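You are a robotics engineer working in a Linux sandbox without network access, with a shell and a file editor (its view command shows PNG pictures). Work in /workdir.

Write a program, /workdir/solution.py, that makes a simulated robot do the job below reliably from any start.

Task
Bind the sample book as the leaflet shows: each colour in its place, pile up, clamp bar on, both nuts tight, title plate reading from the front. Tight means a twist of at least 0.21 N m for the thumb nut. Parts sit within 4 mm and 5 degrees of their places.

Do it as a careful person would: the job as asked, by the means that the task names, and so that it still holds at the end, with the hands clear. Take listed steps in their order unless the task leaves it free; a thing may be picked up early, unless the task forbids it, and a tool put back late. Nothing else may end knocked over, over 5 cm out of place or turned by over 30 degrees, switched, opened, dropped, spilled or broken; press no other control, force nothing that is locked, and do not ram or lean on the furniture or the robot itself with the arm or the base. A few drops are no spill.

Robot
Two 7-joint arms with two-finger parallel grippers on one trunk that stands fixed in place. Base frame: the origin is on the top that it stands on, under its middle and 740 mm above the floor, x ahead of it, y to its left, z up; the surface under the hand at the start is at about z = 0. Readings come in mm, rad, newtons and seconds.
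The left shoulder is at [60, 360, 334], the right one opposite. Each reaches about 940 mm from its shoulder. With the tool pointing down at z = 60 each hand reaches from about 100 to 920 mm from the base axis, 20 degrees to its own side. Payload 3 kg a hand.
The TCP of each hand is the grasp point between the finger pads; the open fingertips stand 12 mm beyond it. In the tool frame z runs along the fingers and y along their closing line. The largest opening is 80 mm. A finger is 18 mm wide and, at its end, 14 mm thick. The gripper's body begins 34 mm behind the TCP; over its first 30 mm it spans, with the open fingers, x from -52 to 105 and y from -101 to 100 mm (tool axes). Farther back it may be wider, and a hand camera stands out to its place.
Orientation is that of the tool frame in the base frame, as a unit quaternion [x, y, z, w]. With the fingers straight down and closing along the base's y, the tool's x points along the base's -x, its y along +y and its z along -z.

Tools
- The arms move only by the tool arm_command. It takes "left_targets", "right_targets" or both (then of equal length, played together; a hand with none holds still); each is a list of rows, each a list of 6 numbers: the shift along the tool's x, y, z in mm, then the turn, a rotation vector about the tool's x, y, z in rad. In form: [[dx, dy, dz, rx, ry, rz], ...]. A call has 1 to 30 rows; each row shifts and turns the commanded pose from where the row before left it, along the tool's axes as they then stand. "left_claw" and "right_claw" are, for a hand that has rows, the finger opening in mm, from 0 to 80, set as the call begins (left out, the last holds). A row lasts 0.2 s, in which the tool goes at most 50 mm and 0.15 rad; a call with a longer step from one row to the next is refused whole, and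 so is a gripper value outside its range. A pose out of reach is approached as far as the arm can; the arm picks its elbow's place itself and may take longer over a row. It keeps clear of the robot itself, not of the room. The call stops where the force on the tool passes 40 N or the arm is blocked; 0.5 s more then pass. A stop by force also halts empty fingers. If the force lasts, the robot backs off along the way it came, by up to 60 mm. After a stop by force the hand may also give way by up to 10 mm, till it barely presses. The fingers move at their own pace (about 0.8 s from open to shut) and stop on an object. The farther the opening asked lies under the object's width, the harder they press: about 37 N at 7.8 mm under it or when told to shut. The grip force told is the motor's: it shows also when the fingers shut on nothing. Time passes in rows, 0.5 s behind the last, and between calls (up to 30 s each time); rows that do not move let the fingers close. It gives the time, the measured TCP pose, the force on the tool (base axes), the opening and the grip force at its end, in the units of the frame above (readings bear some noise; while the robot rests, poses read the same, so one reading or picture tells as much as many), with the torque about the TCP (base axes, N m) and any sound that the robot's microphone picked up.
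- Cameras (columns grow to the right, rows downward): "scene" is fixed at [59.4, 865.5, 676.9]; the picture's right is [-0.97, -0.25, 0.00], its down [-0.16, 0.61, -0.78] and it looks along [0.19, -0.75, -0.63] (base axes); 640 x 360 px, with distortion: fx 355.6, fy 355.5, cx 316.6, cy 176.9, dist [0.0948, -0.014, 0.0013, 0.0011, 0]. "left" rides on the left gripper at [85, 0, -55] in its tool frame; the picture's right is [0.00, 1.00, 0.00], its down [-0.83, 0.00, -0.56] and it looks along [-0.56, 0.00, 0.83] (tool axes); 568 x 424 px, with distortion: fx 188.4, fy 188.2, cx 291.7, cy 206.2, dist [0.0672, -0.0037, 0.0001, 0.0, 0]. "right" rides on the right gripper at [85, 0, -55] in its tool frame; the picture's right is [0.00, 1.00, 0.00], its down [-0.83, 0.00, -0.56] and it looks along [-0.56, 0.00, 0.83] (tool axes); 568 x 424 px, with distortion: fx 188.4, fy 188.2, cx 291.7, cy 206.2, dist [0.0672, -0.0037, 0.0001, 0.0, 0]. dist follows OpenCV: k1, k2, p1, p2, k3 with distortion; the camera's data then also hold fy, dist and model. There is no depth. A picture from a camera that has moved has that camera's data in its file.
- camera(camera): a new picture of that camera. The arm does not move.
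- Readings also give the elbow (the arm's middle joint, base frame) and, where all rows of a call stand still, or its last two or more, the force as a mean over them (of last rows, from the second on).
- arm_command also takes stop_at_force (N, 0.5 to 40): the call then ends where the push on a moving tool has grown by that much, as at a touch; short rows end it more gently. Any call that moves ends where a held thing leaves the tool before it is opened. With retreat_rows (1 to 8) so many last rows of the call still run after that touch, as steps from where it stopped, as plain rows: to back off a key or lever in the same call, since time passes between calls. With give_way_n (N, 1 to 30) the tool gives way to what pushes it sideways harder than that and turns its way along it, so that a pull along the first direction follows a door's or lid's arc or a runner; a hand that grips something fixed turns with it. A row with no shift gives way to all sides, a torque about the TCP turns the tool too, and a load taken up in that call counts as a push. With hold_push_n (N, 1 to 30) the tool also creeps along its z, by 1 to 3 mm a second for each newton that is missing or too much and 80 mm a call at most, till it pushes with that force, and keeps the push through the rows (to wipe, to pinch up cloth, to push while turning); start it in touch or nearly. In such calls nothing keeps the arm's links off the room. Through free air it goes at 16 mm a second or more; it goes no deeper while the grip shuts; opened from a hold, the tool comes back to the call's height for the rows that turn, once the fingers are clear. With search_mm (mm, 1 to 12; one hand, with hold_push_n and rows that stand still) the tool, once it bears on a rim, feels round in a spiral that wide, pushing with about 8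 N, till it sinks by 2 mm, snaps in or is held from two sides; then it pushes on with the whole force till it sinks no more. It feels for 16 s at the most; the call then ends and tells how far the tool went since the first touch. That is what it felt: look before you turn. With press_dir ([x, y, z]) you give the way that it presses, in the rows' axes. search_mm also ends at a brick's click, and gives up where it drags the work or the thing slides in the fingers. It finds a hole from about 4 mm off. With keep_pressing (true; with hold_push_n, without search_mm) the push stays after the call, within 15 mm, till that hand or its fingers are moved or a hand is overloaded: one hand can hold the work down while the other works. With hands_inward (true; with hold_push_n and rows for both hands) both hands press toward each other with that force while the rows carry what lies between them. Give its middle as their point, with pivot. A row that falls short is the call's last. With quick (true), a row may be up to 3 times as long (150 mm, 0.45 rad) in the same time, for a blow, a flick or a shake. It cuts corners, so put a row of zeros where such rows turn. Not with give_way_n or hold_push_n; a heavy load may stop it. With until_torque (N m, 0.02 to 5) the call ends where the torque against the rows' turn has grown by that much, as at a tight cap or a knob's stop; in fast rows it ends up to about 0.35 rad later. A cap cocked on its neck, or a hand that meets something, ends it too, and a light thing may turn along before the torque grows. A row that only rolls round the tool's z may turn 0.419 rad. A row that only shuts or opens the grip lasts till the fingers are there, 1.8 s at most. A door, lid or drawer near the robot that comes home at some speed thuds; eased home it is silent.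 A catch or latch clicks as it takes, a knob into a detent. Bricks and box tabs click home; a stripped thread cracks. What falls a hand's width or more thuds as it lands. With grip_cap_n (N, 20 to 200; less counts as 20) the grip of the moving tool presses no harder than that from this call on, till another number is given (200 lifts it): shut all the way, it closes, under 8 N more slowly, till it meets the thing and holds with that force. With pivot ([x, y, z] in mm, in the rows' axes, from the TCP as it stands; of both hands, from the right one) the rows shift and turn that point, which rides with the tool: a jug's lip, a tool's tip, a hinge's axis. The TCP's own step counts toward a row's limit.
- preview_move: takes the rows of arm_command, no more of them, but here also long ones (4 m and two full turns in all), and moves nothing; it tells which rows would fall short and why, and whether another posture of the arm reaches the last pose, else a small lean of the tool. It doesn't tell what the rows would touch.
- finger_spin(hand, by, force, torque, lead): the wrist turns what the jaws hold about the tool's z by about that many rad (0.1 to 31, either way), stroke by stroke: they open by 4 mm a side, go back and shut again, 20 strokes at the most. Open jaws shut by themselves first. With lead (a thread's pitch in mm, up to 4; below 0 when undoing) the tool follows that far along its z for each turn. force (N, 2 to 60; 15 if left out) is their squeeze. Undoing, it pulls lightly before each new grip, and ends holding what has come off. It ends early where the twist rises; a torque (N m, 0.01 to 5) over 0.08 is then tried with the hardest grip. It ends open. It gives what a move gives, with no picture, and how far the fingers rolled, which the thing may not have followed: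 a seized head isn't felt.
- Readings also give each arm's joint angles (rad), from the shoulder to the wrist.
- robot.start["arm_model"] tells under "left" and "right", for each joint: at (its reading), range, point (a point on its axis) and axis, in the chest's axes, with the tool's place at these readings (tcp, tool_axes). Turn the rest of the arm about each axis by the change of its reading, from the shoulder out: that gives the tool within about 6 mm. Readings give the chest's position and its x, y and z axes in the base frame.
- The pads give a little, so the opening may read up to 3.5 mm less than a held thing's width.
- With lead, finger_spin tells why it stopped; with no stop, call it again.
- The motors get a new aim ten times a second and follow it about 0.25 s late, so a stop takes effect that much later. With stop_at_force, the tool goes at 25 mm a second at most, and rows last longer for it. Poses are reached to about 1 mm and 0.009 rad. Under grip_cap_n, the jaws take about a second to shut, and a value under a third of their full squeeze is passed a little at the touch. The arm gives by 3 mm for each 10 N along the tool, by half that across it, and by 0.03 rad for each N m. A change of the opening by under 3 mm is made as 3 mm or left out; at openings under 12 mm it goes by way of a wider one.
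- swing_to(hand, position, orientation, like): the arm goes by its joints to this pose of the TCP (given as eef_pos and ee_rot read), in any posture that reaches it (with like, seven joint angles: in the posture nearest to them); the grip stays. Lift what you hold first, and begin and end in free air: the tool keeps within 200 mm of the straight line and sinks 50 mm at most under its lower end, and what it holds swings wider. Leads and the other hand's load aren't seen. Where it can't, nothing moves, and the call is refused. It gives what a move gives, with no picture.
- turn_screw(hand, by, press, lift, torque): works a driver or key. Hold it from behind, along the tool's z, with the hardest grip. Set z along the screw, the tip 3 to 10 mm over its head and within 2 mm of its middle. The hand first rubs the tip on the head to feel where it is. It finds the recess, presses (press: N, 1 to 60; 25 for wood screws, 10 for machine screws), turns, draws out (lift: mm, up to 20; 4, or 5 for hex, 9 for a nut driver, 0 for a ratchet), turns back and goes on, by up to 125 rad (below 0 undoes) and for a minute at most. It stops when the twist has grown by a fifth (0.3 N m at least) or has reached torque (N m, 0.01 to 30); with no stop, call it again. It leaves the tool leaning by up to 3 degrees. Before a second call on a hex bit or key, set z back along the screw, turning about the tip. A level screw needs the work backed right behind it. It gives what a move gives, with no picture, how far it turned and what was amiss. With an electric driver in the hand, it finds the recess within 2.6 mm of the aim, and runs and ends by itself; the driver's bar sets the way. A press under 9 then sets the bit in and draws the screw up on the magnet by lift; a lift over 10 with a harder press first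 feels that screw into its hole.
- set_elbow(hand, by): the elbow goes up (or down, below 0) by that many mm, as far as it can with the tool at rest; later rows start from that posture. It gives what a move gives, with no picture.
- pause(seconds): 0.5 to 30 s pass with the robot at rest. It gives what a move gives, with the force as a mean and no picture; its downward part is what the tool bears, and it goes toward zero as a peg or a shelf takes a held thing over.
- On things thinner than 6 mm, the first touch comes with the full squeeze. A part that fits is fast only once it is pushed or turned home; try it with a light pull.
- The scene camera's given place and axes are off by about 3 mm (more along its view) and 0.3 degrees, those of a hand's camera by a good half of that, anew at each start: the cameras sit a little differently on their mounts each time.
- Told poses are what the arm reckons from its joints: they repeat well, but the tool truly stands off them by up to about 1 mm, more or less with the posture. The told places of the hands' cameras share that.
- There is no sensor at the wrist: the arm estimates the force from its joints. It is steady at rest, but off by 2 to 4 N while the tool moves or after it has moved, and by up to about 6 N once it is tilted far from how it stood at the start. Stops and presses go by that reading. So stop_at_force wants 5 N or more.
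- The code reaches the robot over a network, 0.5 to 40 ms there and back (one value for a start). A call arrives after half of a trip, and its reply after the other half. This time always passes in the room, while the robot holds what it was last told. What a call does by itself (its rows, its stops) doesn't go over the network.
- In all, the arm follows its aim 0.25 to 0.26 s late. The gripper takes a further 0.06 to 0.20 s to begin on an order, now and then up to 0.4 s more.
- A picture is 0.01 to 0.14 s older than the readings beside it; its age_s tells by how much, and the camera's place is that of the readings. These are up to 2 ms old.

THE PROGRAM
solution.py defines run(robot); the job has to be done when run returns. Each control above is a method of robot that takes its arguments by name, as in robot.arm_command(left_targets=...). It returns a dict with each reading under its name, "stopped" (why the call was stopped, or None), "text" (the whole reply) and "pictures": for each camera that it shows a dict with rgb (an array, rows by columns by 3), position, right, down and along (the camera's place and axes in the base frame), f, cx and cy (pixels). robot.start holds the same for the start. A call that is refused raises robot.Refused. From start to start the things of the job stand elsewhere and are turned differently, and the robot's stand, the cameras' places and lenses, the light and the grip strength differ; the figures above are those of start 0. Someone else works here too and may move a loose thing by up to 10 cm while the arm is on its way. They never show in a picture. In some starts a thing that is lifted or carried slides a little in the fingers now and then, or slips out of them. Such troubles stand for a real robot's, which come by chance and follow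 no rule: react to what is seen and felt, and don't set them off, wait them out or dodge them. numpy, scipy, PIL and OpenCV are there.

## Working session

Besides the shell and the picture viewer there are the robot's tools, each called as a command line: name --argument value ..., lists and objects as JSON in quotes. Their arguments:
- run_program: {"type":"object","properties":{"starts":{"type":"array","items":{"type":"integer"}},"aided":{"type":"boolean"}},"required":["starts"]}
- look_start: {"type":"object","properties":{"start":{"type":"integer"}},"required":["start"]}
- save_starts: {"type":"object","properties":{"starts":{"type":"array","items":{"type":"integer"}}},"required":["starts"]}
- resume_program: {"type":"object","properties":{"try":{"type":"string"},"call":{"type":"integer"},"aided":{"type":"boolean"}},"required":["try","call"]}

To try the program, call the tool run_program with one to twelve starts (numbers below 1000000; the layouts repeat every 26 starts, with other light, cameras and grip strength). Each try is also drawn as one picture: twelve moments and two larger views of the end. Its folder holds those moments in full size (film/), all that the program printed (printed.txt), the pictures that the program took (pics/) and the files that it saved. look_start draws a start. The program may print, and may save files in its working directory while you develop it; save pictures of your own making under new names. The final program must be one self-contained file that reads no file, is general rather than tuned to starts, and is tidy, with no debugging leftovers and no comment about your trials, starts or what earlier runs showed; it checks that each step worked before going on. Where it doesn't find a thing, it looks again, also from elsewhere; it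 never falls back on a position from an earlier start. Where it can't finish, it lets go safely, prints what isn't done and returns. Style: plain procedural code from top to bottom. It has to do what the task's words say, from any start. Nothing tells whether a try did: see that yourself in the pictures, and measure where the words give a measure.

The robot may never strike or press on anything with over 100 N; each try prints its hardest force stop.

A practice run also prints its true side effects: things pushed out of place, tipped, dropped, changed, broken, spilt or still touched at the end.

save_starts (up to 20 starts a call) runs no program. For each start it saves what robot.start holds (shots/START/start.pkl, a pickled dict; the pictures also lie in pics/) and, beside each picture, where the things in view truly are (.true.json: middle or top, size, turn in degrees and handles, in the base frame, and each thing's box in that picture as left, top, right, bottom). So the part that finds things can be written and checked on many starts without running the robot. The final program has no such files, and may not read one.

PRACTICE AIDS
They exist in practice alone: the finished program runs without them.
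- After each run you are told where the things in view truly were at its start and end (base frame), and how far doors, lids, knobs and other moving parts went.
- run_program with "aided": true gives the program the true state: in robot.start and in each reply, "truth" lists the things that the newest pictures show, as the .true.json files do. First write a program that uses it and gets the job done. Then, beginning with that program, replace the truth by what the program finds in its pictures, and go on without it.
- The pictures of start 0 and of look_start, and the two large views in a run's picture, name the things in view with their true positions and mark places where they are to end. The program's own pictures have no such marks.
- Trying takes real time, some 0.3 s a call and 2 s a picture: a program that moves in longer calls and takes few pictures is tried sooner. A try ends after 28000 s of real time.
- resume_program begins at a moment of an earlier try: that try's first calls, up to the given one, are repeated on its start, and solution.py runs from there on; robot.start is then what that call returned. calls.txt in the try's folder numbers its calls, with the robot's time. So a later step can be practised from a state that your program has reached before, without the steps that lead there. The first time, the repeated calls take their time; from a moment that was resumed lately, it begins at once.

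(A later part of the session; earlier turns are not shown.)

```bash
cd /workdir; cat dev/p1.py
```

```text
"""Bind the sample book: ten swatches, the clamp bar, two thumb nuts, the title plate.

Lengths are in mm and angles in degrees. A pose is a 4 x 4 matrix in the base frame.
A part's own frame lies in the middle of its underside, with x along its length
(toward a swatch's head, or the way that the title reads) and z up.
"""
import contextlib
import itertools

import cv2
import numpy as np
from scipy.optimize import least_squares
from scipy.spatial.transform import Rotation

# ---------------------------------------------------------------- the kit

BOARD_TOP = 10.0
POST_X = 87.6
POSTS = ((-57, 79), (-29, 66), (29, 66), (57, 79))      # y on the board, height of the tip
POST_TOP = 79.0
BAR_SEAT = BOARD_TOP + 45.5
TIGHT = 0.21                                            # N m
NUT_MIDDLE, NUT_HEAD = (0, 0, 7.5), (0, 0, 10)          # the head is 10 thick and stands on a collar
HEAD_COLOUR = (0.28, 0.28, 0.29)
BACK_COLOUR = (0.24, 0.245, 0.26)
BACKING_COLOUR = (0.12, 0.12, 0.12)
BRIGHTER = np.full(3, 0.58)
OFF_BOARD = (0.6, 0.15, -0.3)                           # brighter and less blue

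# The leaflet's steps in their order: name, length, colour against the table, pile, layer.
SWATCHES = (
    ("brown", 160, (0.51, 0.36, 0.25), -43, 0), ("grey", 160, (0.51, 0.51, 0.52), 43, 0),
    ("blue", 138, (0.26, 0.37, 0.63), -43, 1), ("red", 138, (0.69, 0.25, 0.23), 43, 1),
    ("orange", 116, (0.92, 0.47, 0.20), -43, 2), ("beige", 116, (0.92, 0.80, 0.58), 43, 2),
    ("purple", 94, (0.46, 0.29, 0.56), -43, 3), ("green", 94, (0.32, 0.50, 0.36), 43, 3),
    ("yellow", 72, (0.92, 0.76, 0.21), -43, 4), ("black", 72, (0.21, 0.21, 0.22), 43, 4),
)
# Each part: its kind, size, colour, holes (x, y), and place on the board (x, y, z, yaw).
PARTS = {name + " swatch": dict(kind="swatch", size=(length, 55, 9), colour=colour,
                                holes=[(length / 2 - 12, y) for y in (-14, 14)],
                                place=(POST_X + 12 - length / 2, pile, BOARD_TOP + 9 * layer, 0))
         for name, length, colour, pile, layer in SWATCHES}
PARTS["clamp bar"] = dict(kind="bar", size=(170, 24, 10), holes=[(y, 0) for y, _ in POSTS],
                          place=(POST_X, 0, BAR_SEAT, 90))
for _name, _y in (("first nut", -57), ("second nut", 57)):
    PARTS[_name] = dict(kind="nut", size=(27, 27, 15), holes=[(0, 0)],
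                        place=(POST_X, _y, BAR_SEAT + 10, 0))
PARTS["title plate"] = dict(kind="plate", size=(120, 24, 13), holes=[], place=(-86.2, 0, BOARD_TOP, -90))
STEPS = tuple(PARTS)

# A part that has fallen may lie face down or stand on its edge. Each such lie goes by a name of its own.
for _name in STEPS:
    _kind, (_length, _width, _height) = PARTS[_name]["kind"], PARTS[_name]["size"]
    if _kind in ("swatch", "plate"):
        PARTS[_name + " face down"] = dict(kind=_kind + " back", size=(_length, _width, _height), holes=[], step=_name)
    if _kind in ("bar", "plate"):
        PARTS[_name + " on edge"] = dict(kind="edge", size=(_length, _height, _width), holes=[], step=_name)
BOARD = dict(kind="board", size=(220, 190, BOARD_TOP), colour=(0.35, 0.39, 0.47), holes=[])

# The title as it reads, in cells of 1 x 2 mm.
TITLE = (
    ".######..#####...####..######..###...###...####.######.....#####..#####..###....#####.###.#########..#####..",
    ".###.##.###.###.######.###.##.#####.#####.#####..####.....##############.###...######.###.#################.",
    ".###.##.###.###.##..##.######.#####.#####.######..###.....###.######.###.###...###.######.##########.###....",
    ".###.##.###.###.##..##.######.###########.######..###.....###....###.###.###...###.######.#########...####..",
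    ".###.##.###.###.##..##.###.##.###.###.###.######..###.....###.######.###.###...###.##.###.######.######.###.",
    ".######..######.######.###.##.###.###.###.######..###.....#######.######.####..######.######.###.###.######.",
    "..####....###....####...##.##..#...#...#..##..##..##........###....####..#####..####....###...##.##...####..",
)
LEAFLET_UP = np.array([0.454, 0, 0.891])                # up along its leaning face
SHOULDER = {"left": np.array([60.0, 360, 334]), "right": np.array([60.0, -360, 334])}
SIDE = {"left": 1, "right": -1}


# ---------------------------------------------------------------- geometry

def frame(x=0.0, y=0.0, z=0.0, yaw=0.0):
    c, s = np.cos(np.radians(yaw)), np.sin(np.radians(yaw))
    return np.array([[c, -s, 0, x], [s, c, 0, y], [0, 0, 1, z], [0, 0, 0, 1.0]])


def nudge(step):
    """The pose change of a shift (mm) and a rotation vector (degrees)."""
    pose = frame(*step[:3])
    pose[:3, :3] = cv2.Rodrigues(np.radians(np.array(step[3:], float)))[0]
    return pose


def tool_pose(point, yaw, lean=0.0):
    """Fingers down, with the camera behind them as seen along yaw; a lean lifts the camera."""
    return frame(*point, yaw) @ nudge([0, 0, 0, 0, 180 + lean, 0])


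def inverse(pose):
    return np.linalg.inv(pose)


def moved(pose, points):
    return np.asarray(points, float) @ pose[:3, :3].T + pose[:3, 3]


def yaw_of(pose):
    return np.degrees(np.arctan2(-pose[0, 1], pose[1, 1]))


def tilt_of(pose):
    return np.degrees(np.arccos(np.clip(pose[2, 2], -1, 1)))


def wrap(angle, low=-180):
    return (angle - low) % 360 + low


def lattice(xs, ys, zs=(0,)):
    return np.array(list(itertools.product(xs, ys, zs)), float)


def ring(radius, count, centre=(0, 0)):
    angles = np.arange(count) * 2 * np.pi / count
    return np.stack([centre[0] + radius * np.cos(angles), centre[1] + radius * np.sin(angles), 0 * angles], 1)


def finger_boxes(gap):
    """Both fingers as boxes in the tool frame, each x0, x1, y0, y1, z0, z1."""
    return [(-half, half, *sorted((side * gap / 2, side * (gap / 2 + thick))), z0, z1) for side in (1, -1)
            for half, thick, z0, z1 in ((9, 14.5, -4, 12), (10, 21, -18, -4), (11, 27, -34, -18))]


def box_corners(box):
    return lattice(box[0:2], box[2:4], box[4:6])


def part_box(part, margin=0.0):
    length, width, height = part["size"]
    return -length / 2 - margin, length / 2 + margin, -width / 2 - margin, width / 2 + margin, 0, height


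# ---------------------------------------------------------------- pictures

def project(view, points):
    """Pixels of base-frame points; those that the lens cannot show land far outside."""
    local = (points - view["pose"][:3, 3]) @ view["pose"][:3, :3]
    depth = np.maximum(local[..., 2], 1e-3)
    x, y = local[..., 0] / depth, local[..., 1] / depth
    k1, k2, p1, p2, k3 = view["dist"]
    r2 = np.minimum(x * x + y * y, 6)
    gain = 1 + r2 * (k1 + r2 * (k2 + r2 * k3))
    u = view["f"] * (x * gain + 2 * p1 * x * y + p2 * (r2 + 2 * x * x)) + view["cx"]
    v = view["fy"] * (y * gain + 2 * p2 * x * y + p1 * (r2 + 2 * y * y)) + view["cy"]
    return np.clip(np.stack([u, v], -1), -5000, 5000)


def sample(image, pixels, how=cv2.INTER_LINEAR):
    """The image's values at a list or a table of pixels; zero outside."""
    table = pixels.astype(np.float32)
    if table.ndim == 2:
        return cv2.remap(image, table[None], None, how)[0]
    return cv2.remap(image, table, None, how)


def hide(view, points, margin=3):
    """The view with whatever lies behind the hull of these points left out."""
    points = np.vstack([points + (np.roll(points, k, 0) - points) * t for k in (1, 2, 3, 4) for t in (0, 0.3, 0.6)])
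    points = points[(points - view["pose"][:3, 3]) @ view["pose"][:3, 2] > 5]
    mask = view["mask"].copy()
    if len(points) > 2:
        hull = cv2.convexHull(project(view, points).round().astype(np.int32))
        cv2.fillConvexPoly(mask, hull, 0)
        cv2.polylines(mask, [hull], True, 0, 2 * margin + 1)
    return dict(view, mask=mask)


def make_view(picture, tool, gap, mount):
    """A hand camera's picture with its pose put right by mount, and the gripper masked."""
    told = frame(*picture["position"])
    told[:3, :3] = np.column_stack([picture["right"], picture["down"], picture["along"]])
    view = {key: picture[key] for key in ("f", "fy", "cx", "cy", "dist")}
    view.update(told=told, pose=told @ mount, tool=tool,
                rgb=cv2.GaussianBlur(picture["rgb"].astype(np.float32), (0, 0), 0.6),
                mask=np.zeros(picture["rgb"].shape[:2], np.uint8))
    body = project(view, moved(tool, [[22, 0, -34]]))[0, 1]
    view["mask"][4:int(body), 4:-4] = 1
    for box in finger_boxes(gap):
        view = hide(view, moved(tool, box_corners(box)), 2)
    return view


# ---------------------------------------------------------------- finding things

MAP_HEIGHT = 10.0       # pictures are laid flat at about the height of the parts' tops


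def tint_and_light(rgb):
    logs = np.log(rgb)
    return logs[..., [0, 2]] - logs[..., [1]], np.log(rgb.mean(-1))


def table_tint(views):
    """The colour cast of one camera: that of the grey table, which fills most of what it sees below."""
    tints = []
    for view in views:
        pixels = project(view, lattice(np.arange(160, 500, 15), np.arange(-450, 450, 15)))
        seen = sample(view["mask"], pixels, cv2.INTER_NEAREST) > 0
        tints.append(tint_and_light(sample(view["rgb"], pixels)[seen] + 1)[0])
    return np.median(np.vstack(tints), 0)


def ground_map(view, centre, tint):
    """The picture laid flat about a centre, with each colour told against the table around it."""
    eye = view["pose"][:3, 3] - [0, 0, MAP_HEIGHT]
    step = float(np.clip(eye[2] / 150, 1.2, 2.2))
    origin = np.array(centre[:2]) - 200 * step
    xs, ys = np.meshgrid(origin[0] + np.arange(400) * step, origin[1] + np.arange(400) * step)
    pixels = project(view, np.dstack([xs, ys, 0 * xs + MAP_HEIGHT]))
    away = np.hypot(xs - eye[0], ys - eye[1]) / eye[2]
    seen = (sample(view["mask"], pixels, cv2.INTER_NEAREST) > 0) & (away < 2)
    hue, light = tint_and_light(sample(view["rgb"], pixels) + 1)
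    hue -= tint.astype(np.float32)
    plain = seen & (np.abs(hue).max(2) < 0.09)
    level = np.percentile(light[plain], 70) if plain.sum() > 2000 else np.log(170)
    table = (plain & (np.abs(light - level + 0.1) < 0.35)).astype(np.float32)
    window = (int(90 / step),) * 2
    light -= (cv2.blur(light * table, window) + 0.02 * level) / (cv2.blur(table, window) + 0.02)
    return dict(hue=hue, light=light, seen=seen, origin=origin, step=step, eye=eye)


def likeness(ground, what):
    """A map from 0 to 1 of how much the ground looks like a colour or a named feature."""
    hue, light = ground["hue"], ground["light"]
    if isinstance(what, str):
        size = int(13 / ground["step"]) | 1
        paper = cv2.morphologyEx(light, cv2.MORPH_CLOSE, np.ones((size, size), np.uint8))
        flanks = cv2.morphologyEx(light, cv2.MORPH_OPEN, np.ones((2 * size - 3,) * 2, np.uint8))
        grey = np.clip(2 - np.abs(hue).max(2) / 0.22, 0, 1)
        bright = np.clip((light + 0.5) / 0.25, 0, 1) * grey
        return {"ink": np.clip((paper - light) / 0.25, 0, 1),
                "pale": np.clip((light + 0.65) / 0.3, 0, 1) * np.clip(1 - (paper - light) / 0.3, 0, 1) * grey,
                "paper": np.clip((paper + 0.3) / 0.25, 0, 1) * grey,
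                "ridge": np.clip((light - flanks) / 0.14, 0, 1) * bright,
                "cream": np.clip((hue[..., 0] - hue[..., 1] - 0.04) / 0.06, 0, 1) * bright,
                "gold": np.clip((hue[..., 0] - hue[..., 1]) / 0.3, 0, 1),
                "brass": np.clip((-hue[..., 1] - 0.2) / 0.25, 0, 1) * np.clip(3 - np.abs(hue[..., 0] - 0.2) / 0.13, 0, 1)}[what]
    want_hue, want_light = tint_and_light(np.array(what, np.float32))
    strength = np.linalg.norm(want_hue)
    along = want_hue / (strength + 1e-6)
    off = hue - want_hue
    off -= (off @ along)[..., None] * along * np.float32(strength / (0.6 + strength))
    spread = 0.33 if what == HEAD_COLOUR else 0.25
    return np.exp(-0.5 * ((off ** 2).sum(2) / (0.09 + 0.04 * strength) ** 2 + ((light - want_light) / spread) ** 2))


def probes(part):
    """What tells a part: groups of (colour or feature, wanted there or not, points). The first is its core."""
    length, width, _ = part["size"]
    x, y, colour = length / 2, width / 2, part.get("colour")
    if part["kind"] == "swatch":
        return [(colour, True, lattice(np.linspace(7 - x, x - 31, 6), (-20, -7, 7, 20))),
                (HEAD_COLOUR, True, lattice((x - 17, x - 6), (-23, 0, 23))),
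                (colour, False, lattice(np.linspace(8 - x, x - 32, 4), (-y - 7, y + 7))),
                (colour, False, lattice((-x - 10,), (-18, 0, 18))),
                (HEAD_COLOUR, False, lattice((x + 10,), (-18, 0, 18))),
                ("gold", True, np.vstack([ring(4.5, 4, hole) for hole in part["holes"]]))]
    if part["kind"] == "nut":
        return [("brass", True, ring(9, 12)), ("brass", False, ring(21, 12))]
    if part["kind"] == "bar":
        return [("ink", True, lattice((x,), (0,))) for x, _ in part["holes"]] + [
            ("pale", True, lattice((-76, -68, 68, 76), (0,))),
            ("pale", True, lattice((-43, -18, -9, 0, 9, 18, 43), (-3, 3))),
            ("pale", True, lattice((-57, -29, 29, 57), (-8.5, 8.5)))]
    if part["kind"] == "plate":
        return [("ink", True, lattice(np.linspace(*ends, 6), (-4, 0, 4))) for ends in ((-50, -28), (-24, -2), (6, 26), (30, 50))] + [
            ("paper", True, lattice(np.linspace(-55, 55, 8), (-8.5, 0, 8.5))),
            ("ink", False, lattice(np.linspace(-50, 50, 8), (-9.5, 9.5))),
            ("ink", False, lattice((-57, 57), (-5, 0, 5)))]
    face = lattice(np.linspace(6 - x, x - 6, 8), (-0.6 * y, 0, 0.6 * y))
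    around = [lattice(np.linspace(8 - x, x - 8, 5), (-y - 14, y + 14)), lattice((-x - 14, x + 14), (-0.6 * y, 0, 0.6 * y))]
    if part["kind"] == "swatch back":
        return [(BACK_COLOUR, True, face)] + [(BACK_COLOUR, False, points) for points in around] + [
            ("gold", False, np.vstack([ring(4.5, 4, (end, -14)), ring(4.5, 4, (end, 14))])) for end in (12 - x, x - 12)]
    if part["kind"] == "plate back":
        return [("cream", True, face), ("ink", False, face * [0.9, 0.5, 1])] + [("cream", False, points) for points in around]
    if part["kind"] == "edge":
        line = lattice(np.linspace(8 - x, x - 8, 12), (0,))
        return [("ridge", True, np.vstack([third + [0, 2, 0], third - [0, 2, 0]])) for third in np.split(line, 3)] + [
            ("ridge", False, points) for points in (line + [0, y + 5, 0], line - [0, y + 5, 0], *around)]
    margins = [lattice(np.linspace(6 - x, x - 6, 8), (8 - y, y - 8)), lattice((6 - x, 24 - x), np.linspace(-50, 50, 4))]
    return [(colour, True, np.vstack(margins)),
            (colour, False, lattice(np.linspace(-x, x, 6), (-y - 8, y + 8))),
            (colour, False, lattice((-x - 8, x + 8), np.linspace(-y, y, 6)))]


def overhang(part):
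    """How far a part's top stands above the map when it is on the table; only a part on edge counts as tall."""
    return part["size"][2] - MAP_HEIGHT if part["kind"] == "edge" else 0


def stand(ground, part, places):
    """Poses for rows of: x and y where the middle of the part's top shows in the map,
< truncated lines 299-344 >
...ile([0, yaw, 0, 0], (len(anchors), 1))]) for yaw in yaws])
    scores = [match(ground, part, groups, poses) for poses in np.array_split(stand(ground, part, places), 4)]
    return groups, places, np.concatenate(scores)


def search(ground, part, count=1):
    """The best few places of a part that lies flat on the table, as (score, pose)."""
    groups, places, scores = scan(ground, part)
    steps = np.zeros((125, 6))
    steps[:, [0, 1, 3]] = lattice(np.arange(-2, 3), np.arange(-2, 3), np.arange(-2, 3) * (part["kind"] != "nut"))
    found = []
    for _ in range(count + 2):
        start = place = places[scores.argmax()]
        for scale in (3, 3, 2, 2, 1):
            near = place + steps * scale
            fits = match(ground, part, groups, stand(ground, part, near))
            place = near[fits > fits.max() - 0.005].mean(0)
        found.append((float(fits.max()), stand(ground, part, place[None])[0]))
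        scores[(np.hypot(*(places[:, :2] - start[:2]).T) < 26) & (np.abs(wrap(places[:, 3] - start[3])) < 60)] = 0
    return sorted(found, key=lambda entry: -entry[0])[:count]


def search_askew(ground, part):
    """Likely poses of a part that may lie on other things and be tilted."""
    groups, places, scores = scan(ground, part)
    dice, jitter = np.random.default_rng(0), np.array([4, 4, 22, 4, 12, 10])
    for scale in (1, 1, 0.8, 0.6, 0.5, 0.4, 0.3):
        best = np.argsort(-scores)[:250]
        places = np.repeat(places[best], 24, 0) + dice.normal(size=(24 * len(best), 6)) * jitter * scale
        places[:, 2] = np.minimum(np.abs(places[:, 2]), 70)
        scores = match(ground, part, groups, stand(ground, part, places)) - np.hypot(places[:, 4], places[:, 5]) / 500
    best = np.argsort(-scores)[:160:8]
    return list(stand(ground, part, places[best])[scores[best] > 0.35])


# ---------------------------------------------------------------- fitting edges

def edges(part, eye, held=False):
    """A part's telling edges as seen from the eye: rows of point, outward direction, and the colour
    that grows outward across the edge (zero where any change of colour counts)."""
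    length, width, height = part["size"]
    kind, rows = part["kind"], []

    def add(points, outward, colour=(0, 0, 0)):
        rows.append(np.hstack([points, np.broadcast_to(outward, points.shape), np.broadcast_to(colour, points.shape)]))

    def toward(colour, hue_only=False):
        change, behind = np.subtract(colour, part["colour"]), np.array(BOARD["colour"])
        change -= hue_only * behind * (change @ behind) / (behind @ behind)     # light and shade on the board make no edge
        return 0.118 * change / (change @ change)                               # a fifth of the whole change just counts

    for hole in part["holes"]:
        if kind == "swatch":
            add(ring(5.7, 12, hole) + [0, 0, height], ring(1, 12), (-0.7, -0.4, 0.6))
        else:
            add(ring(2.9 if kind == "nut" else 3.6, 12, hole) + [0, 0, height], ring(1, 12), BRIGHTER * (kind == "bar"))
    if kind == "nut":
        outward = ring(1, 36)
        points = outward * length / 2
        points[:, 2] = np.where(outward @ eye > length / 2, 4.5, height)
        add(points, outward, (-0.55, -0.25, 0.8))
        return np.vstack(rows)
    if kind == "swatch":
        add(lattice((length / 2 - 24,), np.linspace(-24, 24, 12), (height - 0.4,)), (1, 0, 0), toward(HEAD_COLOUR))
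    if kind == "plate" and held:
        add(lattice((-52.7,), (-5, -3, -1, 1, 3, 5), (height,)), (-1, 0, 0), BRIGHTER)      # where the title begins
        add(lattice((52.7,), (-4, -3, 3, 3.5), (height,)), (1, 0, 0), BRIGHTER)              # and where it ends
    for axis, sign in itertools.product((0, 1), (1, -1)):
        outward = np.eye(3)[axis] * sign
        half, span = part["size"][axis] / 2, part["size"][1 - axis] / 2 - 3
        points = outward * half + np.outer(np.linspace(-span, span, int(np.clip(span / 2, 6, 40))), np.eye(3)[1 - axis])
        facing = eye @ outward > half + 0.17 * eye[2] * (kind == "swatch")
        points[:, 2] = 0 if facing and (kind in ("swatch", "swatch back", "board") or kind == "plate" and held) else height
        colour = {"board": OFF_BOARD, "plate": BRIGHTER * (held - 1), "plate back": -BRIGHTER, "edge": -BRIGHTER}.get(kind, 0)
        if kind == "swatch":
            tail, coloured = held and outward[0] < 0, np.ptp(part["colour"]) > 0.1
            rounded = np.where(points[:, 0] < length / 2 - 24, 0.6, 0.2)        # the pile's edge, and the sunk head
            points[:, 2] += 1.5 * tail if facing else -rounded
            if tail and (facing or coloured):
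                colour = toward(BACKING_COLOUR, coloured)
        add(points, outward, colour)
    return np.vstack(rows)


def find_edges(view, pose, model, reach):
    """Where the model's edges show within reach pixels: (model points, pixels, normals),
    which of the model's rows these are, and which rows were in view."""
    points, outward = model[:, :3], model[:, 3:6]
    pixels = project(view, moved(pose, points))
    along = project(view, moved(pose, points + 0.3 * np.cross([0, 0, 1], outward))) - pixels
    along /= np.linalg.norm(along, axis=1, keepdims=True) + 1e-9
    normals = along[:, ::-1] * [1, -1]
    normals *= np.sign(((project(view, moved(pose, points + 0.3 * outward)) - pixels) * normals).sum(1))[:, None]
    offsets = np.arange(-reach - 1, reach + 1.01, 0.25)
    lines = pixels[:, None] + offsets[None, :, None] * normals[:, None]
    profiles = sum(sample(view["rgb"], lines + k * along[:, None], cv2.INTER_CUBIC) for k in (-0.6, 0.6)) / 2
    change, offsets = profiles[:, 6:] - profiles[:, :-6], offsets[3:-3]
    strength = np.where(model[:, 6:].any(1)[:, None], (change * model[:, None, 6:]).sum(2), np.linalg.norm(change, axis=2))
    peaks = (strength[:, 1:-1] >= strength[:, :-2]) & (strength[:, 1:-1] > strength[:, 2:])
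    rating = peaks * strength[:, 1:-1] * np.exp(-0.5 * (offsets[1:-1] / reach) ** 2)
    best, index = rating.argmax(1) + 1, np.arange(len(points))
    a, b, c = (strength[index, best + k] for k in (-1, 0, 1))
    shift = offsets[best] + 0.25 * np.clip((a - c) / (2 * (a - 2 * b + c) - 1e-6), -1, 1)
    found = pixels + shift[:, None] * normals
    visible = (sample(view["mask"], pixels, cv2.INTER_NEAREST) > 0) & (sample(view["mask"], found, cv2.INTER_NEAREST) > 0)
    good = visible & (rating.max(1) > 4)
    return (points[good], found[good], normals[good]), good, visible


def misses(view, pose, found):
    points, pixels, normals = found
    return ((project(view, moved(pose, points)) - pixels) * normals).sum(1)


def soften(values, scale):
    """Residuals whose squares grow only slowly beyond the scale, so that stray edges count little."""
    return np.sign(values) * np.sqrt(np.log1p((values / scale) ** 2))


def fit(view, part, guess, spread, reaches=(5, 3, 1.5, 1.5), held=False, judge=min):
    """Draw a guessed pose onto the picture's edges. spread: how far each of its six numbers may be off.
    Returns the pose and the share of edges that agree with it, lengthwise or crosswise, whichever judge picks."""
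    step, spread = np.zeros(6), np.array(spread, float)
    for reach in reaches:
        pose = guess @ nudge(step)
        model = edges(part, moved(inverse(pose), view["pose"][:3, 3]), held)
        found, good, visible = find_edges(view, pose, model, reach)
        if len(found[0]) < 12:
            return guess, 0.0
        step = least_squares(lambda s: np.append(0.6 * soften(misses(view, guess @ nudge(s), found), reach / 4), s / spread),
                             step, method="lm", max_nfev=60).x
    pose = guess @ nudge(step)
    good[good] = np.abs(misses(view, pose, found)) < 0.8
    ends = np.abs(model[:, 3]) > 0.6
    judge = max if part["kind"] == "edge" else judge        # its ends hardly show
    return pose, float(judge(good[rows].sum() / max(visible[rows].sum(), 0.3 * rows.sum()) for rows in (ends, ~ends)))


def lettering(view, pose):
    """How well the title shows at this pose of the plate; 1 at best."""
    letters = cv2.GaussianBlur(np.array([[cell == "#" for cell in row] for row in TITLE], np.float32), (0, 0), 0.8, sigmaY=0.4)
    letters -= cv2.blur(letters, (9, 1))
    xs, ys = np.meshgrid(np.arange(-53.5, 54), np.arange(6, -7, -2))
    pixels = project(view, moved(pose, np.dstack([xs, ys, 0 * xs + 13])))
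    ink = -sample(view["rgb"], pixels).mean(2)
    seen = cv2.erode(sample(view["mask"], pixels, cv2.INTER_NEAREST), np.ones((1, 9), np.uint8)) > 0
    ink = (ink - cv2.blur(ink, (9, 1))) * seen
    return float((ink * letters).sum() / (np.linalg.norm(ink) * np.linalg.norm(letters) + 1e-6))


def by_title(view, pose):
    """The plate's pose, shifted a little to where the title shows best."""
    return max((pose @ frame(x, y) for x, y, _ in lattice(np.arange(-4, 4.1, 0.5), (-1, 0, 1))), key=lambda near: lettering(view, near))


def fit_closely(view, part, guess, spread):
    """As fit, for a part in the fingers or in its place; the plate is judged by its title."""
    if part["kind"] != "plate":
        return fit(view, part, guess, spread, (7, 3, 1.5, 1.5), True)
    pose = fit(view, part, by_title(view, guess), spread, (3, 1.5, 1.5), True)[0]
    return pose, 1.1 * lettering(view, pose)


def resting_nut(x, y, floor, yaw, tilt):
    """The pose of a nut that lies on a level floor with its middle over x, y, tipped toward yaw."""
    sin, cos = np.sin(np.radians(tilt)), np.cos(np.radians(tilt))
    rise = max(7 * abs(sin) + 7.5 * cos, 13.4 * abs(sin) + 2.5 * cos, 13.4 * abs(sin) - 7.5 * cos)
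    return frame(x, y, floor + rise, yaw) @ nudge([0, 0, 0, 0, tilt, 0]) @ frame(z=-7.5)


def draw_nuts(eye, rays, middles, axes):
    """For many nuts at once: which rays from the eye meet the nut, and which its hole."""
    start, axes, rays = (each.astype(np.float32) for each in (eye - middles, axes, rays))
    height, square = (start * axes).sum(1)[:, None], (start * start).sum(1)[:, None]
    rise, toward = axes @ rays.T + 1e-7, start @ rays.T

    def within(radius, far):
        off_axis = np.sqrt(np.maximum(square + far * (2 * toward + far) - (height + far * rise) ** 2, 0))
        return np.clip(0.5 + (radius - off_axis) / 1.5, 0, 1)

    nearest, cover = (height * rise - toward) / (1.00001 - rise ** 2), 0
    for radius, low, high in ((13.6, -2.5, 7.5), (7, -7.5, -2.5)):            # head and collar
        one, two = (low - height) / rise, (high - height) / rise
        cover = np.maximum(cover, within(radius, np.clip(nearest, np.minimum(one, two), np.maximum(one, two))))
    return cover, within(3.1, (np.sign(height) * 7.5 - height) / rise) * (np.abs(height) > 7.5)


def fit_nut(view, tint, near):
    """How a nut may lie near an upright pose: upright, tipped, on its rim or upside down.
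    Returns (how well it matches, pose) for each of these."""
    eye, middle = view["pose"][:3, 3], moved(near, NUT_MIDDLE)
    steps = np.arange(-27, 28, 1.5)
    points = middle + np.dstack(np.meshgrid(steps, steps)) @ np.linalg.svd((middle - eye)[None])[2][1:]
    pixels = project(view, points)
    hue, light = tint_and_light(sample(view["rgb"], pixels) + 1)
    brass = likeness(dict(hue=hue - tint.astype(np.float32), light=light, step=1.5), "brass")
    disc = cv2.getStructuringElement(cv2.MORPH_ELLIPSE, (7, 7))
    filled = cv2.morphologyEx(brass, cv2.MORPH_CLOSE, disc)
    hole = np.maximum(filled - brass, filled * np.clip(2 * cv2.morphologyEx(light, cv2.MORPH_BLACKHAT, disc) - 0.4, 0, 1))
    seen = (sample(view["mask"], pixels, cv2.INTER_NEAREST) > 0) & (np.linalg.norm(points - middle, axis=2) < 27)
    rays, filled, hole = points[seen] - eye, filled[seen], hole[seen]
    rays /= np.linalg.norm(rays, axis=1, keepdims=True)
    if filled.sum() < 120:
        return []
    sight, found = filled @ rays, []
    for tilt in (0, 38, 90, 180):
        poses = np.array([resting_nut(0, 0, near[2, 3], yaw, tilt) for yaw in (range(0, 360, 12) if tilt % 180 else (0,))])
        middles = np.tile(eye + sight * (moved(poses[0], NUT_MIDDLE)[2] - eye[2]) / sight[2], (len(poses), 1))
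        for scale in (2.5, 1.5, 1, 0.5, 0.25):
            trials = (middles[:, None] + scale * lattice((-1, 0, 1), (-1, 0, 1))).reshape(-1, 3)
            cover, bore = draw_nuts(eye, rays, trials, np.repeat(poses[:, :3, 2], 9, 0))
            scores = 1 - ((cover - filled) ** 2 + 3 * (bore - hole) ** 2).sum(1).reshape(-1, 9) / max(filled.sum(), 250)
            middles = trials.reshape(-1, 9, 3)[np.arange(len(poses)), scores.argmax(1)]
        best = scores.max(1).argmax()
        found.append((float(scores.max()), frame(*middles[best, :2]) @ poses[best]))
    return found


def calibrate(views, board):
    """How a camera truly sits on its hand, from views of the board between which the wrist has turned.
    Returns that correction and the board's pose."""
    spread = np.array([3, 3, 3, 0.3, 0.3, 0.3, 20, 20, 0.1, 0.15, 0.15, 10])
    guess, step = frame(*board[:2, 3], 0, yaw_of(board)), np.zeros(12)

    def mounted(s):
        return [dict(view, pose=view["told"] @ nudge(s[:6])) for view in views]

    for reach in (9, 5, 2.5, 1.5):
        pose = guess @ nudge(step[6:])
        found = [find_edges(view, pose, edges(BOARD, moved(inverse(pose), view["pose"][:3, 3])), reach)[0]
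                 for view in mounted(step)]
        step = least_squares(lambda s: np.concatenate(
            [0.6 * soften(misses(view, guess @ nudge(s[6:]), hits), reach / 4) for view, hits in zip(mounted(s), found)]
            + [s / spread]), step, method="lm", max_nfev=120).x
    return nudge(step[:6]), guess @ nudge(step[6:])


def find_leaflet(views, board):
    """The pose of the foot of the leaflet's face, by the two dark pictures in its lowest row; None if unseen."""
    dark = np.vstack([lattice((0,), (-152, -125, -99), (18, 34, 66, 81)), lattice((0,), (10, 28, 46), (35, 50, 65))])
    pale = np.vstack([lattice((0,), (-161, -90, -45, 85), (20, 40, 60, 80)), lattice((0,), (-145, -125, -105), (8,))])
    dark, pale = (points * [0, 1, 0] + points[:, 2:] * LEAFLET_UP for points in (dark, pale))
    feet = board[:3, 3] * [1, 1, 0] + lattice(np.arange(150, 231, 2), np.arange(-120, 121, 2))
    total, count = 0.0, 0.3
    for view in views:
        pixels = project(view, feet[:, None] + np.vstack([pale, dark]))
        seen = sample(view["mask"], pixels, cv2.INTER_NEAREST)
        light = view["rgb"].mean(2)
        darkness = np.clip(1.6 - 2 * light / cv2.dilate(light, np.ones((41, 41), np.uint8)).clip(1), 0, 1)
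        total, count = total + seen * (sample(darkness, pixels) - 0.4), count + seen
    darkness = total / count
    scores = darkness[:, len(pale):].mean(1) - darkness[:, :len(pale)].mean(1)
    return frame(*feet[scores.argmax()]) if scores.max() > 0.35 else None


def leaflet_corners(foot):
    return moved(foot, [(x, y, z) for y in (-210, 210) for x, z in ((0, 0), (135, 265), (193, 0))])
```

```bash
cd /workdir; sed -n 296,346p dev/p1.py; echo ------; sed -n 1,400p dev/p2.py
```

```text
def stand(ground, part, places):
    """Poses for rows of: x and y where the middle of the part's top shows in the map,
    the height of its lowest corner, yaw, pitch and roll."""
    poses = np.tile(np.eye(4), (len(places), 1, 1))
    poses[:, :3, :3] = Rotation.from_euler("ZYX", places[:, 3:], degrees=True).as_matrix()
    rise = places[:, 2] + np.abs(poses[:, 2, :2]) @ part["size"][:2] / 2
    eye = ground["eye"]
    tops = eye[:2] + (places[:, :2] - eye[:2]) * (1 - (rise + overhang(part)) / eye[2])[:, None]
    poses[:, :2, 3] = tops - poses[:, :2, 2] * part["size"][2]
    poses[:, 2, 3] = rise
    return poses


def match(ground, part, groups, poses):
    """How well each pose fits the groups of (map, points): mostly by the worst group."""
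    poses, eye = poses.astype(np.float32), ground["eye"]
    middles = poses[:, :3, 3] + poses[:, :3, 2] * part["size"][2] - [0, 0, part["size"][2] - overhang(part)] - eye
    fits = []
    for image, points in groups:
        rays = poses[:, :3, :3] @ points.T.astype(np.float32) + middles[..., None].astype(np.float32)
        spots = (rays[:, :2] / rays[:, 2:]).transpose(0, 2, 1) * np.float32(-eye[2] / ground["step"])
        fits.append(sample(image, spots + ((eye[:2] - ground["origin"]) / ground["step"]).astype(np.float32)).mean(1))
    return 0.5 * np.min(fits, 0) + 0.5 * np.prod(fits, 0) ** (1 / len(fits))


def probe_maps(ground, part):
    """The part's probes as groups of (map, points); what is out of sight speaks a little against it."""
    groups = []
    for what, wanted, points in probes(part):
        image = likeness(ground, what)
        groups.append((np.where(ground["seen"], image if wanted else 1 - image, 0.2 if wanted else 0.7).astype(np.float32), points))
    return groups


def scan(ground, part):
    """Try a part flat at every yaw wherever its core colour shows: (groups, places, scores)."""
    groups, slim = probe_maps(ground, part), part["kind"] in ("bar", "edge")
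    core, points = groups[0]
    size = 5 if slim else 0.7 * part["size"][1]
    lure = cv2.blur(core, (max(1, int(size / ground["step"])),) * 2)
    lure -= 0.4 * cv2.blur(core, (int(4 * size / ground["step"]),) * 2)
    stride = 2 if slim else max(1, round(min(part["size"][1] / 7, 11) / ground["step"]))
    lure = lure[::stride, ::stride]
    rows, columns = np.unravel_index(np.argsort(-lure, None)[:400], lure.shape)
    anchors = ground["origin"] + np.column_stack([columns, rows]) * stride * ground["step"]
    yaws = {"nut": [0], "board": np.arange(-44, 45, 4)}.get(part["kind"], np.arange(0, 360, 2.5 if slim else 5))
    places = np.vstack([np.column_stack([anchors - moved(frame(yaw=yaw), points.mean(0))[:2],
                                         np.tile([0, yaw, 0, 0], (len(anchors), 1))]) for yaw in yaws])
    scores = [match(ground, part, groups, poses) for poses in np.array_split(stand(ground, part, places), 4)]
    return groups, places, np.concatenate(scores)
------


# ---------------------------------------------------------------- room to move

# The hand without its fingers: body, side box, camera, wrist. Each is x0, x1, y0, y1, z0, z1 in the tool frame.
HAND_BOXES = [(-30, 30, -101, 101, -115, -34), (-52, -30, -20, 20, -90, -50), (30, 112, -20, 20, -100, -50),
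              (-65, 65, -65, 65, -260, -115)]
PATIENCE = 1000         # seconds that one part may take
LEANS = (0, 8, 15, -8, -15, -22, 23, 30, 40, -26, 47)       # the last two only to turn a nut over
BACK_OFF = 70           # a grip begins and ends this far back along the fingers


def place_of(job, name):
    return job["board"] @ frame(*PARTS[name]["place"])


def lies_of(name):
    """The names of all the ways in which this same part may lie, face up first."""
    step = PARTS[name].get("step", name)
    return [lie for lie, part in PARTS.items() if part.get("step", lie) == step]


def lie_now(job, name):
    """The name of the lie in which this part was last seen; None if it is missing."""
    return next((lie for lie in lies_of(name) if lie in job["loose"]), None)


def top_points(part, pose):
    """Points on a part's top, as rows of x, y, z and a radius of nought."""
    length, width, height = part["size"]
    if part["kind"] == "nut":
        points = np.vstack([ring(14, 12) + [0, 0, height], ring(14, 12) + [0, 0, 5], ring(7, 6)])
    else:
        points = lattice(np.linspace(-length / 2, length / 2, length // 9 + 1),
                         np.linspace(-width / 2, width / 2, width // 9 + 1), (height,))
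    return np.column_stack([moved(pose, points), np.zeros(len(points))])


def obstacles(job, without=None):
    """Everything that a hand must keep off, as balls: rows of x, y, z and radius."""
    def balls(points, radius):
        return np.column_stack([points, np.full(len(points), radius)])

    heights = np.arange(0, 420, 15)
    found = [balls(lattice((60,), (-360, 360), heights), 101), balls(lattice((0,), (0,), heights), 33)]
    if job["board"] is not None:
        posts = [(POST_X, y, z) for y, tip in POSTS for z in np.arange(tip - 3, 10, -6)]
        found += [top_points(BOARD, job["board"]), balls(moved(job["board"], posts), 3)]
    if job["leaflet"] is not None:
        face = np.array([LEAFLET_UP * up + [0, y, 0] for up in np.arange(0, 298, 16.5) for y in range(-210, 211, 15)])
        stand = [(x, y, z) for x, y, z in lattice(range(0, 194, 16), (-210, 210), range(0, 266, 16)) if x > z * 0.51]
        found.append(balls(moved(job["leaflet"], np.vstack([face, stand])), 4))
    found += [top_points(PARTS[name], pose) for name, pose in {**job["loose"], **job["placed"]}.items() if name != without]
    return np.vstack(found)


def distance_to_boxes(pose, boxes, balls):
    boxes, local = np.array(boxes, float), (balls[:, :3] - pose[:3, 3]) @ pose[:3, :3]
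    out = np.maximum(boxes[:, None, ::2] - local, local - boxes[:, None, 1::2])
    return (np.linalg.norm(np.maximum(out, 0), axis=2) + np.minimum(out.max(2), 0) - balls[:, 3]).min(initial=99)


def wrist_of(hand, tool):
    """Where the wrist is with the elbow up."""
    along = tool[:3, 2]
    flange = tool[:3, 3] - 207 * along
    outward = flange - SHOULDER[hand]
    outward -= (outward @ along) * along
    return flange - 88 * outward / np.linalg.norm(outward)


def to_polar(hand, tool):
    """A tool pose about its own shoulder: radius, bearing, height, turn of the wrist, lean."""
    x, y = tool[:2, 3] - SHOULDER[hand][:2]
    bearing = np.degrees(np.arctan2(y, x))
    turn = wrap(yaw_of(tool) - bearing, -180 - 45 * SIDE[hand])
    return np.array([np.hypot(x, y), bearing, tool[2, 3], turn, np.degrees(np.arctan2(tool[2, 0], -tool[2, 2]))])


def from_polar(hand, polar):
    radius, bearing, height, turn, lean = polar
    x, y, _ = SHOULDER[hand] + moved(frame(yaw=bearing), [radius, 0, 0])
    return tool_pose((x, y, height), bearing + turn, lean)


def in_reach(hand, tool, slack=0):
    stretch = np.linalg.norm(wrist_of(hand, tool) - SHOULDER[hand])
    turn = to_polar(hand, tool)[3] * SIDE[hand]
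    x, y, _ = tool[:3, 3] - 207 * tool[:3, 2]
    through_trunk = x < 40 - slack and y * SIDE[hand] < 0
    return 213 - slack < stretch < 700 + slack and -195 - slack < turn < 105 + slack and not through_trunk


def clearance(job, hand, tool, gap, balls, load=None):
    """The least room between the hand, its forearm or its load and the things around.
    load is a part and its pose in the tool frame."""
    boxes = HAND_BOXES + [(*box[:5], min(box[5], 8.5)) for box in finger_boxes(gap)]     # the tips may come near a surface
    near = balls[np.linalg.norm(balls[:, :3] - moved(tool, [0, 0, -100]), axis=1) < 200 + balls[:, 3]]
    corners = moved(tool, np.vstack([box_corners(box) for box in HAND_BOXES]))
    room = min(distance_to_boxes(tool, boxes, near), corners[:, 2].min())
    if load is not None:
        slim = np.column_stack([near[:, :3], near[:, 3].clip(0, 70)])
        room = min(room, distance_to_boxes(tool @ load[1], [part_box(load[0])], slim))
        corners = np.vstack([corners, moved(tool @ load[1], box_corners(part_box(load[0])))])
    if job["table"] is not None:
        low = corners[corners[:, 2] < 280]
        room = min(room, job["table"][0] + 405 - corners[:, 0].max(), 690 - np.abs(low[:, 1] - job["table"][1]).max(initial=0))
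    wrist = wrist_of(hand, tool)
    half = np.linalg.norm(wrist - SHOULDER[hand]) / 2
    elbow = (wrist + SHOULDER[hand]) / 2 + [0, 0, np.sqrt(max(355 ** 2 - half ** 2, 0))]
    tall = balls[(balls[:, 2] > 100) & (balls[:, 3] < 10), :3]
    for share in (0, 0.2, 0.4):
        room = min(room, np.linalg.norm(tall - wrist - share * (elbow - wrist), axis=1).min(initial=999) - 75)
    return room


# ---------------------------------------------------------------- moving

def tool_now(job, hand):
    pose = frame(*job["reading"][hand + "_eef_pos"])
    pose[:3, :3] = Rotation.from_quat(job["reading"][hand + "_ee_rot"]).as_matrix()
    return pose


def gap_now(job, hand):
    return job["reading"][hand + "_finger_gap"]


def rows_through(poses, pace, turn=0.14):
    rows = []
    for start, end in zip(poses, poses[1:]):
        shift = start[:3, :3].T @ (end[:3, 3] - start[:3, 3])
        spin = Rotation.from_matrix(start[:3, :3].T @ end[:3, :3]).as_rotvec()
        count = int(np.ceil(max(1, np.linalg.norm(shift) / pace, np.linalg.norm(spin) / turn)))
        for k in range(count):
            step = Rotation.from_rotvec(-spin * k / count).apply(shift / count)
            rows.append([float(value) for value in (*step, *spin / count)])
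    return rows


def close_by(one, two):
    return np.linalg.norm((one - two)[:3, 3]) < 8 and np.abs(one - two)[:3, :3].max() < 0.1


def command(job, hand, rows, **options):
    """Play rows; False if the arm was stopped or fell short on the way."""
    for first in range(0, len(rows), 30):
        aim = tool_now(job, hand)
        for row in rows[first:first + 30]:
            aim = aim @ nudge([*row[:3], *np.degrees(row[3:])])
        try:
            job["reading"] = job["robot"].arm_command(**{hand + "_targets": rows[first:first + 30]}, **options)
        except job["robot"].Refused:
            return False
        if job["reading"]["stopped"] or not close_by(tool_now(job, hand), aim):
            return False
    return True


def move(job, hand, poses, pace=45.0, **options):
    """Go through the poses in straight lines, pace mm in each row."""
    return command(job, hand, rows_through([tool_now(job, hand), *poses], pace), **options)


def shift(job, hand, by, pace=20.0, **options):
    return move(job, hand, [frame(*by) @ tool_now(job, hand)], pace, **options)


def settle(job, hand, goal):
    """Go to a nearby pose and take out what the arm falls short by."""
    for _ in range(4):
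        if not move(job, hand, [goal], 15):
            return False
        left = inverse(goal) @ tool_now(job, hand)
        if np.linalg.norm(moved(left, ring(40, 4))[:, :2] - ring(40, 4)[:, :2], axis=1).max() < 0.55:
            break
    return True


def set_fingers(job, hand, gap):
    command(job, hand, [[0.0] * 6], **{hand + "_claw": float(np.clip(gap, 0, 80))})


def arm_can(job, hand, poses):
    """Whether the arm itself can go through these poses from where it is."""
    rows = rows_through([tool_now(job, hand), *poses], 4000, 7)
    try:
        return "every row is in reach" in job["robot"].preview_move(**{hand + "_targets": rows})["text"]
    except job["robot"].Refused:
        return False


def sweep(hand, corners):
    """Poses a row apart along a chain of polar poses."""
    poses = []
    for start, end in zip(corners, corners[1:]):
        step = end - start
        length = np.linalg.norm([step[0], step[2], np.radians(step[1]) * max(start[0], end[0])])
        count = int(np.ceil(max(length / 40, np.hypot(step[1] + step[3], step[4]) / 7.5)))
        poses += [from_polar(hand, start + step * k / count) for k in range(1, count + 1)]
    return poses


def way_out(hand, end, floor, inner, outer, stretch):
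    """Polar poses from one end of a route up to the height floor and in between two radii. An end beside the trunk
    is left toward the front: upright through the gap at the arm's own side, and stretched at the far side,
    since the elbow then swings out the right way."""
    radius, bearing, height, turn, lean = end
    front, beside_trunk = -58 * SIDE[hand], bearing * SIDE[hand] < -68
    if beside_trunk and stretch and radius < 300:
        past = bearing - 12 * SIDE[hand]
        return [end, (245, past, 330, turn, lean), (245, past, 330, 0, 0), (245, front, 330, 0, 0), (380, front / 2, 330, 0, 0)]
    bends = [(np.clip(radius, inner, outer), bearing)]
    if beside_trunk and stretch:
        bends = [(radius, bearing), (max(radius, 570), front), (np.clip(radius, inner, outer), front)]
    return [end] + [(*bend, max(height, floor), turn, lean) for bend in bends]


def routes(hand, start, goal):
    """Chains of polar poses from start to goal, the lowest first."""
    beside_trunk = min(start[1] * SIDE[hand], goal[1] * SIDE[hand]) < -68
    for stretch in (True, False) if beside_trunk else (False,):
        for bounds in ((0, 0, 999), (125, 0, 999), (125, 380, 999), (125, 380, 420), (200, 380, 420), (330, 330, 999), (330, 380, 420)):
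            yield np.array(way_out(hand, start, *bounds, stretch) + way_out(hand, goal, *bounds, stretch)[::-1])


def travel(job, hand, goal, load=None, then=(), without=None):
    """Take the hand to a pose in free air by the lowest clear way, if it can go on from there through then.
    False if there is no such way or the arm was stopped."""
    now, balls, gap = tool_now(job, hand), obstacles(job, without), gap_now(job, hand)
    room = min(12, clearance(job, hand, now, gap, balls, load) - 1, clearance(job, hand, goal, gap, balls, load) - 1)
    for corners in routes(hand, to_polar(hand, now), to_polar(hand, goal)):
        poses = sweep(hand, corners) + [goal]
        if (all(in_reach(hand, pose, 8) for pose in poses[2:])
                and all(clearance(job, hand, pose, gap, balls, load) >= room for pose in poses)
                and arm_can(job, hand, poses[::-(len(poses) // 24 + 1)][::-1] + list(then))):
            return move(job, hand, poses)
    return False


def park(job, hand):
    """Put an empty hand out of the way, high up at its own side, with the elbow up."""
    goal = from_polar(hand, (400, 62 * SIDE[hand], 340, 0, 0))
    if close_by(tool_now(job, hand), goal):
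        return
    arrived = travel(job, hand, goal) or move(job, hand, [tool_now(job, hand) @ frame(z=-60)], 20) and travel(job, hand, goal)
    if arrived and job["reading"][hand + "_elbow"][2] < 600:
        with contextlib.suppress(job["robot"].Refused):
            job["reading"] = job["robot"].set_elbow(hand=hand, by=300)


def other(hand):
    return "left" if hand == "right" else "right"


# ---------------------------------------------------------------- looking

SURVEY = ((400, 60, 340, 0, 35), (420, 22, 340, 0, 30), (500, 8, 350, 0, 8), (420, -22, 340, 0, 30), (420, -62, 340, 0, 30))
SECOND_SURVEY = ((380, 35, 330, -70, 25), (560, 25, 330, -90, 25), (520, -5, 330, -150, 30), (380, -5, 330, -70, 25),
                 (400, -45, 330, -120, 25), (480, -50, 330, 20, 10))
SURE = {"swatch": 1.05, "bar": 1.35, "nut": 1.35, "plate": 1.15, "board": 1.2,       # least trust for a finding to count
        "swatch back": 1.3, "plate back": 1.3, "edge": 1.3}


def look(job, hand):
    picture = job["robot"].camera(camera=hand)["pictures"][hand]
    return make_view(picture, tool_now(job, hand), gap_now(job, hand), job["mount"][hand])


def tour(job, stops):
    """Pictures from a row of high poses, by one hand after the other: a list of (hand, view)."""
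    views = []
    for hand, side in SIDE.items():
        park(job, other(hand))
        for stop in stops:
            if travel(job, hand, from_polar(hand, np.array(stop) * [1, side, 1, side, 1])):
                views.append((hand, look(job, hand)))
    return views


def on_this_table(job, pose):
    return (np.abs(pose[:2, 3] - job["table"]) < (400, 600)).all()


def laid_flat(view, pose, floor=0.0):
    """A pose moved along the line of sight to lie flat on the table, or at the height of another floor."""
    eye = view["pose"][:3, 3]
    x, y, _ = eye + (pose[:3, 3] - eye) * (eye[2] - floor) / (eye[2] - pose[2, 3])
    return frame(x, y, floor, yaw_of(pose))


def perches(job, view, nut):
    """The upright poses on the table or on the book in which a nut shows where this one does."""
    eye, middle = view["pose"][:3, 3], moved(nut, NUT_MIDDLE)
    tops = np.vstack([top_points(BOARD, job["board"])] + [top_points(PARTS[name], pose) for name, pose in job["placed"].items()])
    poses, gaps = [], []
    for floor in range(70):
        x, y, _ = eye + (middle - eye) * (eye[2] - floor - 7.5) / (eye[2] - middle[2])
        poses.append(frame(x, y, floor))
        gaps.append(abs(floor - tops[np.hypot(tops[:, 0] - x, tops[:, 1] - y) < 7, 2].max(initial=0)))
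    return [pose for pose, gap in zip(poses, gaps) if gap <= max(min(gaps), 0.5)]


def spot_nuts(job, hand, view, ground, name):
    """Nuts in a view, whichever way up they lie. Where that is in doubt, upright and as last seen count for more."""
    found = []
    for score, guess in search(ground, PARTS[name], 4):
        for near in perches(job, view, guess) if score > 0.3 and on_this_table(job, guess) else ():
            for agreed, pose in fit_nut(view, job["tint"][hand], near):
                as_before = any(np.linalg.norm((last - pose)[:3, 3]) < 12 and abs(tilt_of(last) - tilt_of(pose)) < 10
                                for last in job["loose"].values())
                if agreed > 0.65:
                    found.append((1 + agreed + 0.02 * (tilt_of(pose) < 1) + 0.05 * as_before, name, pose))
    return found


def spot(job, hand, view, names, centre=None):
    """What one view shows of the named parts that lie flat on the table, or on edge there or on the board:
    a list of (trust, name, pose)."""
    view = hide(view, leaflet_corners(job["leaflet"]))
    for name, pose in job["placed"].items():
        view = hide(view, moved(pose, box_corners(part_box(PARTS[name]))), 1)
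    ground = ground_map(view, view["pose"][:3, 3] if centre is None else centre, job["tint"][hand])
    found = []
    for name in names:
        part = PARTS[name]
        if part["kind"] == "nut" and "clamp bar" in job["placed"]:      # no loose swatch is left to be taken for one
            found += spot_nuts(job, hand, view, ground, name)
            continue
        for score, pose in search(ground, part, 4 if part["kind"] == "nut" else 1):
            if score > 0.5 and on_this_table(job, pose):
                pose, agreed = fit(view, part, pose, (5, 5, 2, 0.5, 0.5, 5))
                on_board = (np.abs(moved(inverse(job["board"]), pose[:3, 3])) * 2 < BOARD["size"])[:2].all()
                if score * (1 + agreed) > SURE[part["kind"]] and abs(pose[2, 3]) < 4.5 and (part["kind"] == "edge" or not on_board):
                    found.append((score * (1 + agreed), name, laid_flat(view, pose, BOARD_TOP * on_board)))
    return found


def spot_askew(job, hand, view, name, centre):
    """As spot, for one part that may have fallen onto other things."""
    part, found = PARTS[name], []
    view = hide(view, leaflet_corners(job["leaflet"]))
    for twin, pose in {**job["loose"], **job["placed"]}.items():
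        if twin != name and PARTS[twin]["kind"] == part["kind"] == "nut":
            view = hide(view, moved(pose, box_corners(part_box(part))), 1)
    ground = ground_map(view, centre, job["tint"][hand])
    groups, least = probe_maps(ground, part), 0.0 if name in STEPS else 0.85
    for pose in search_askew(ground, part) + ([job["loose"][name]] if name in job["loose"] else []):
        if on_this_table(job, pose):
            pose, agreed = fit(view, part, pose, (10, 10, 12, 6, 6, 6), (8, 5, 3, 1.5, 1.5))
            score = match(ground, part, groups, pose[None])[0]
            if agreed > 0.55 and score >= least and pose[2, 3] > -4 and tilt_of(pose) < 50:
                if part["kind"] == "nut":
                    pose = min(perches(job, view, pose), key=lambda near: abs(near[2, 3] - pose[2, 3]))
                if pose[2, 3] < 3 and tilt_of(pose) < 4:
                    pose = laid_flat(view, fit(view, part, laid_flat(view, pose), (5, 5, 0.5, 0.2, 0.2, 5))[0])
                found.append((0.5 * score + 1.2 * agreed, name, pose))
    return found + (spot_nuts(job, hand, view, ground, name) if part["kind"] == "nut" else [])


def record(job, findings):
    """Enter the most trusted finding of each part; the two nuts are alike, so each keeps to its nearest."""
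    done = set()
    for _, name, pose in sorted(findings, key=lambda finding: -finding[0]):
        if PARTS[name]["kind"] == "nut":
            nuts = [nut for nut in PARTS if PARTS[nut]["kind"] == "nut" and nut not in job["placed"]]
            name = min(nuts, key=lambda nut: np.linalg.norm((job["loose"][nut] - pose)[:2, 3]) if nut in job["loose"] else 25)
        if done.isdisjoint(lies_of(name)):
            done.add(name)
            job["loose"].pop(lie_now(job, name), None)
            job["loose"][name] = pose
    return done


def wanted(job):
    return [name for name in STEPS if name not in job["placed"]]


def survey(job, views, names):
    job["loose"] = {}
    record(job, [finding for hand, view in views for finding in spot(job, hand, view, names)])


def find_board(job, hand, view):
    """The board's pose in one view with the trust in it."""
    score, pose = search(ground_map(view, view["pose"][:2, 3], job["tint"][hand]), BOARD)[0]
    pose, agreed = fit(view, BOARD, pose, (8, 8, 2, 0.3, 0.3, 5))
    return score * (1 + agreed), pose


def get_bearings(job):
    """Raise the hands, find the board and the leaflet, calibrate both cameras and find the parts."""
    for hand in SIDE:
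        x, _, z = tool_now(job, hand)[:3, 3]
        shift(job, hand, (0, 0, max(380 - z, 0)), 40)
        shift(job, hand, (min(520 - x, 0), 0, 0), 40)
        set_fingers(job, hand, 80)
    for hand in ("left", "right", "left"):
        park(job, hand)
    views = []
```

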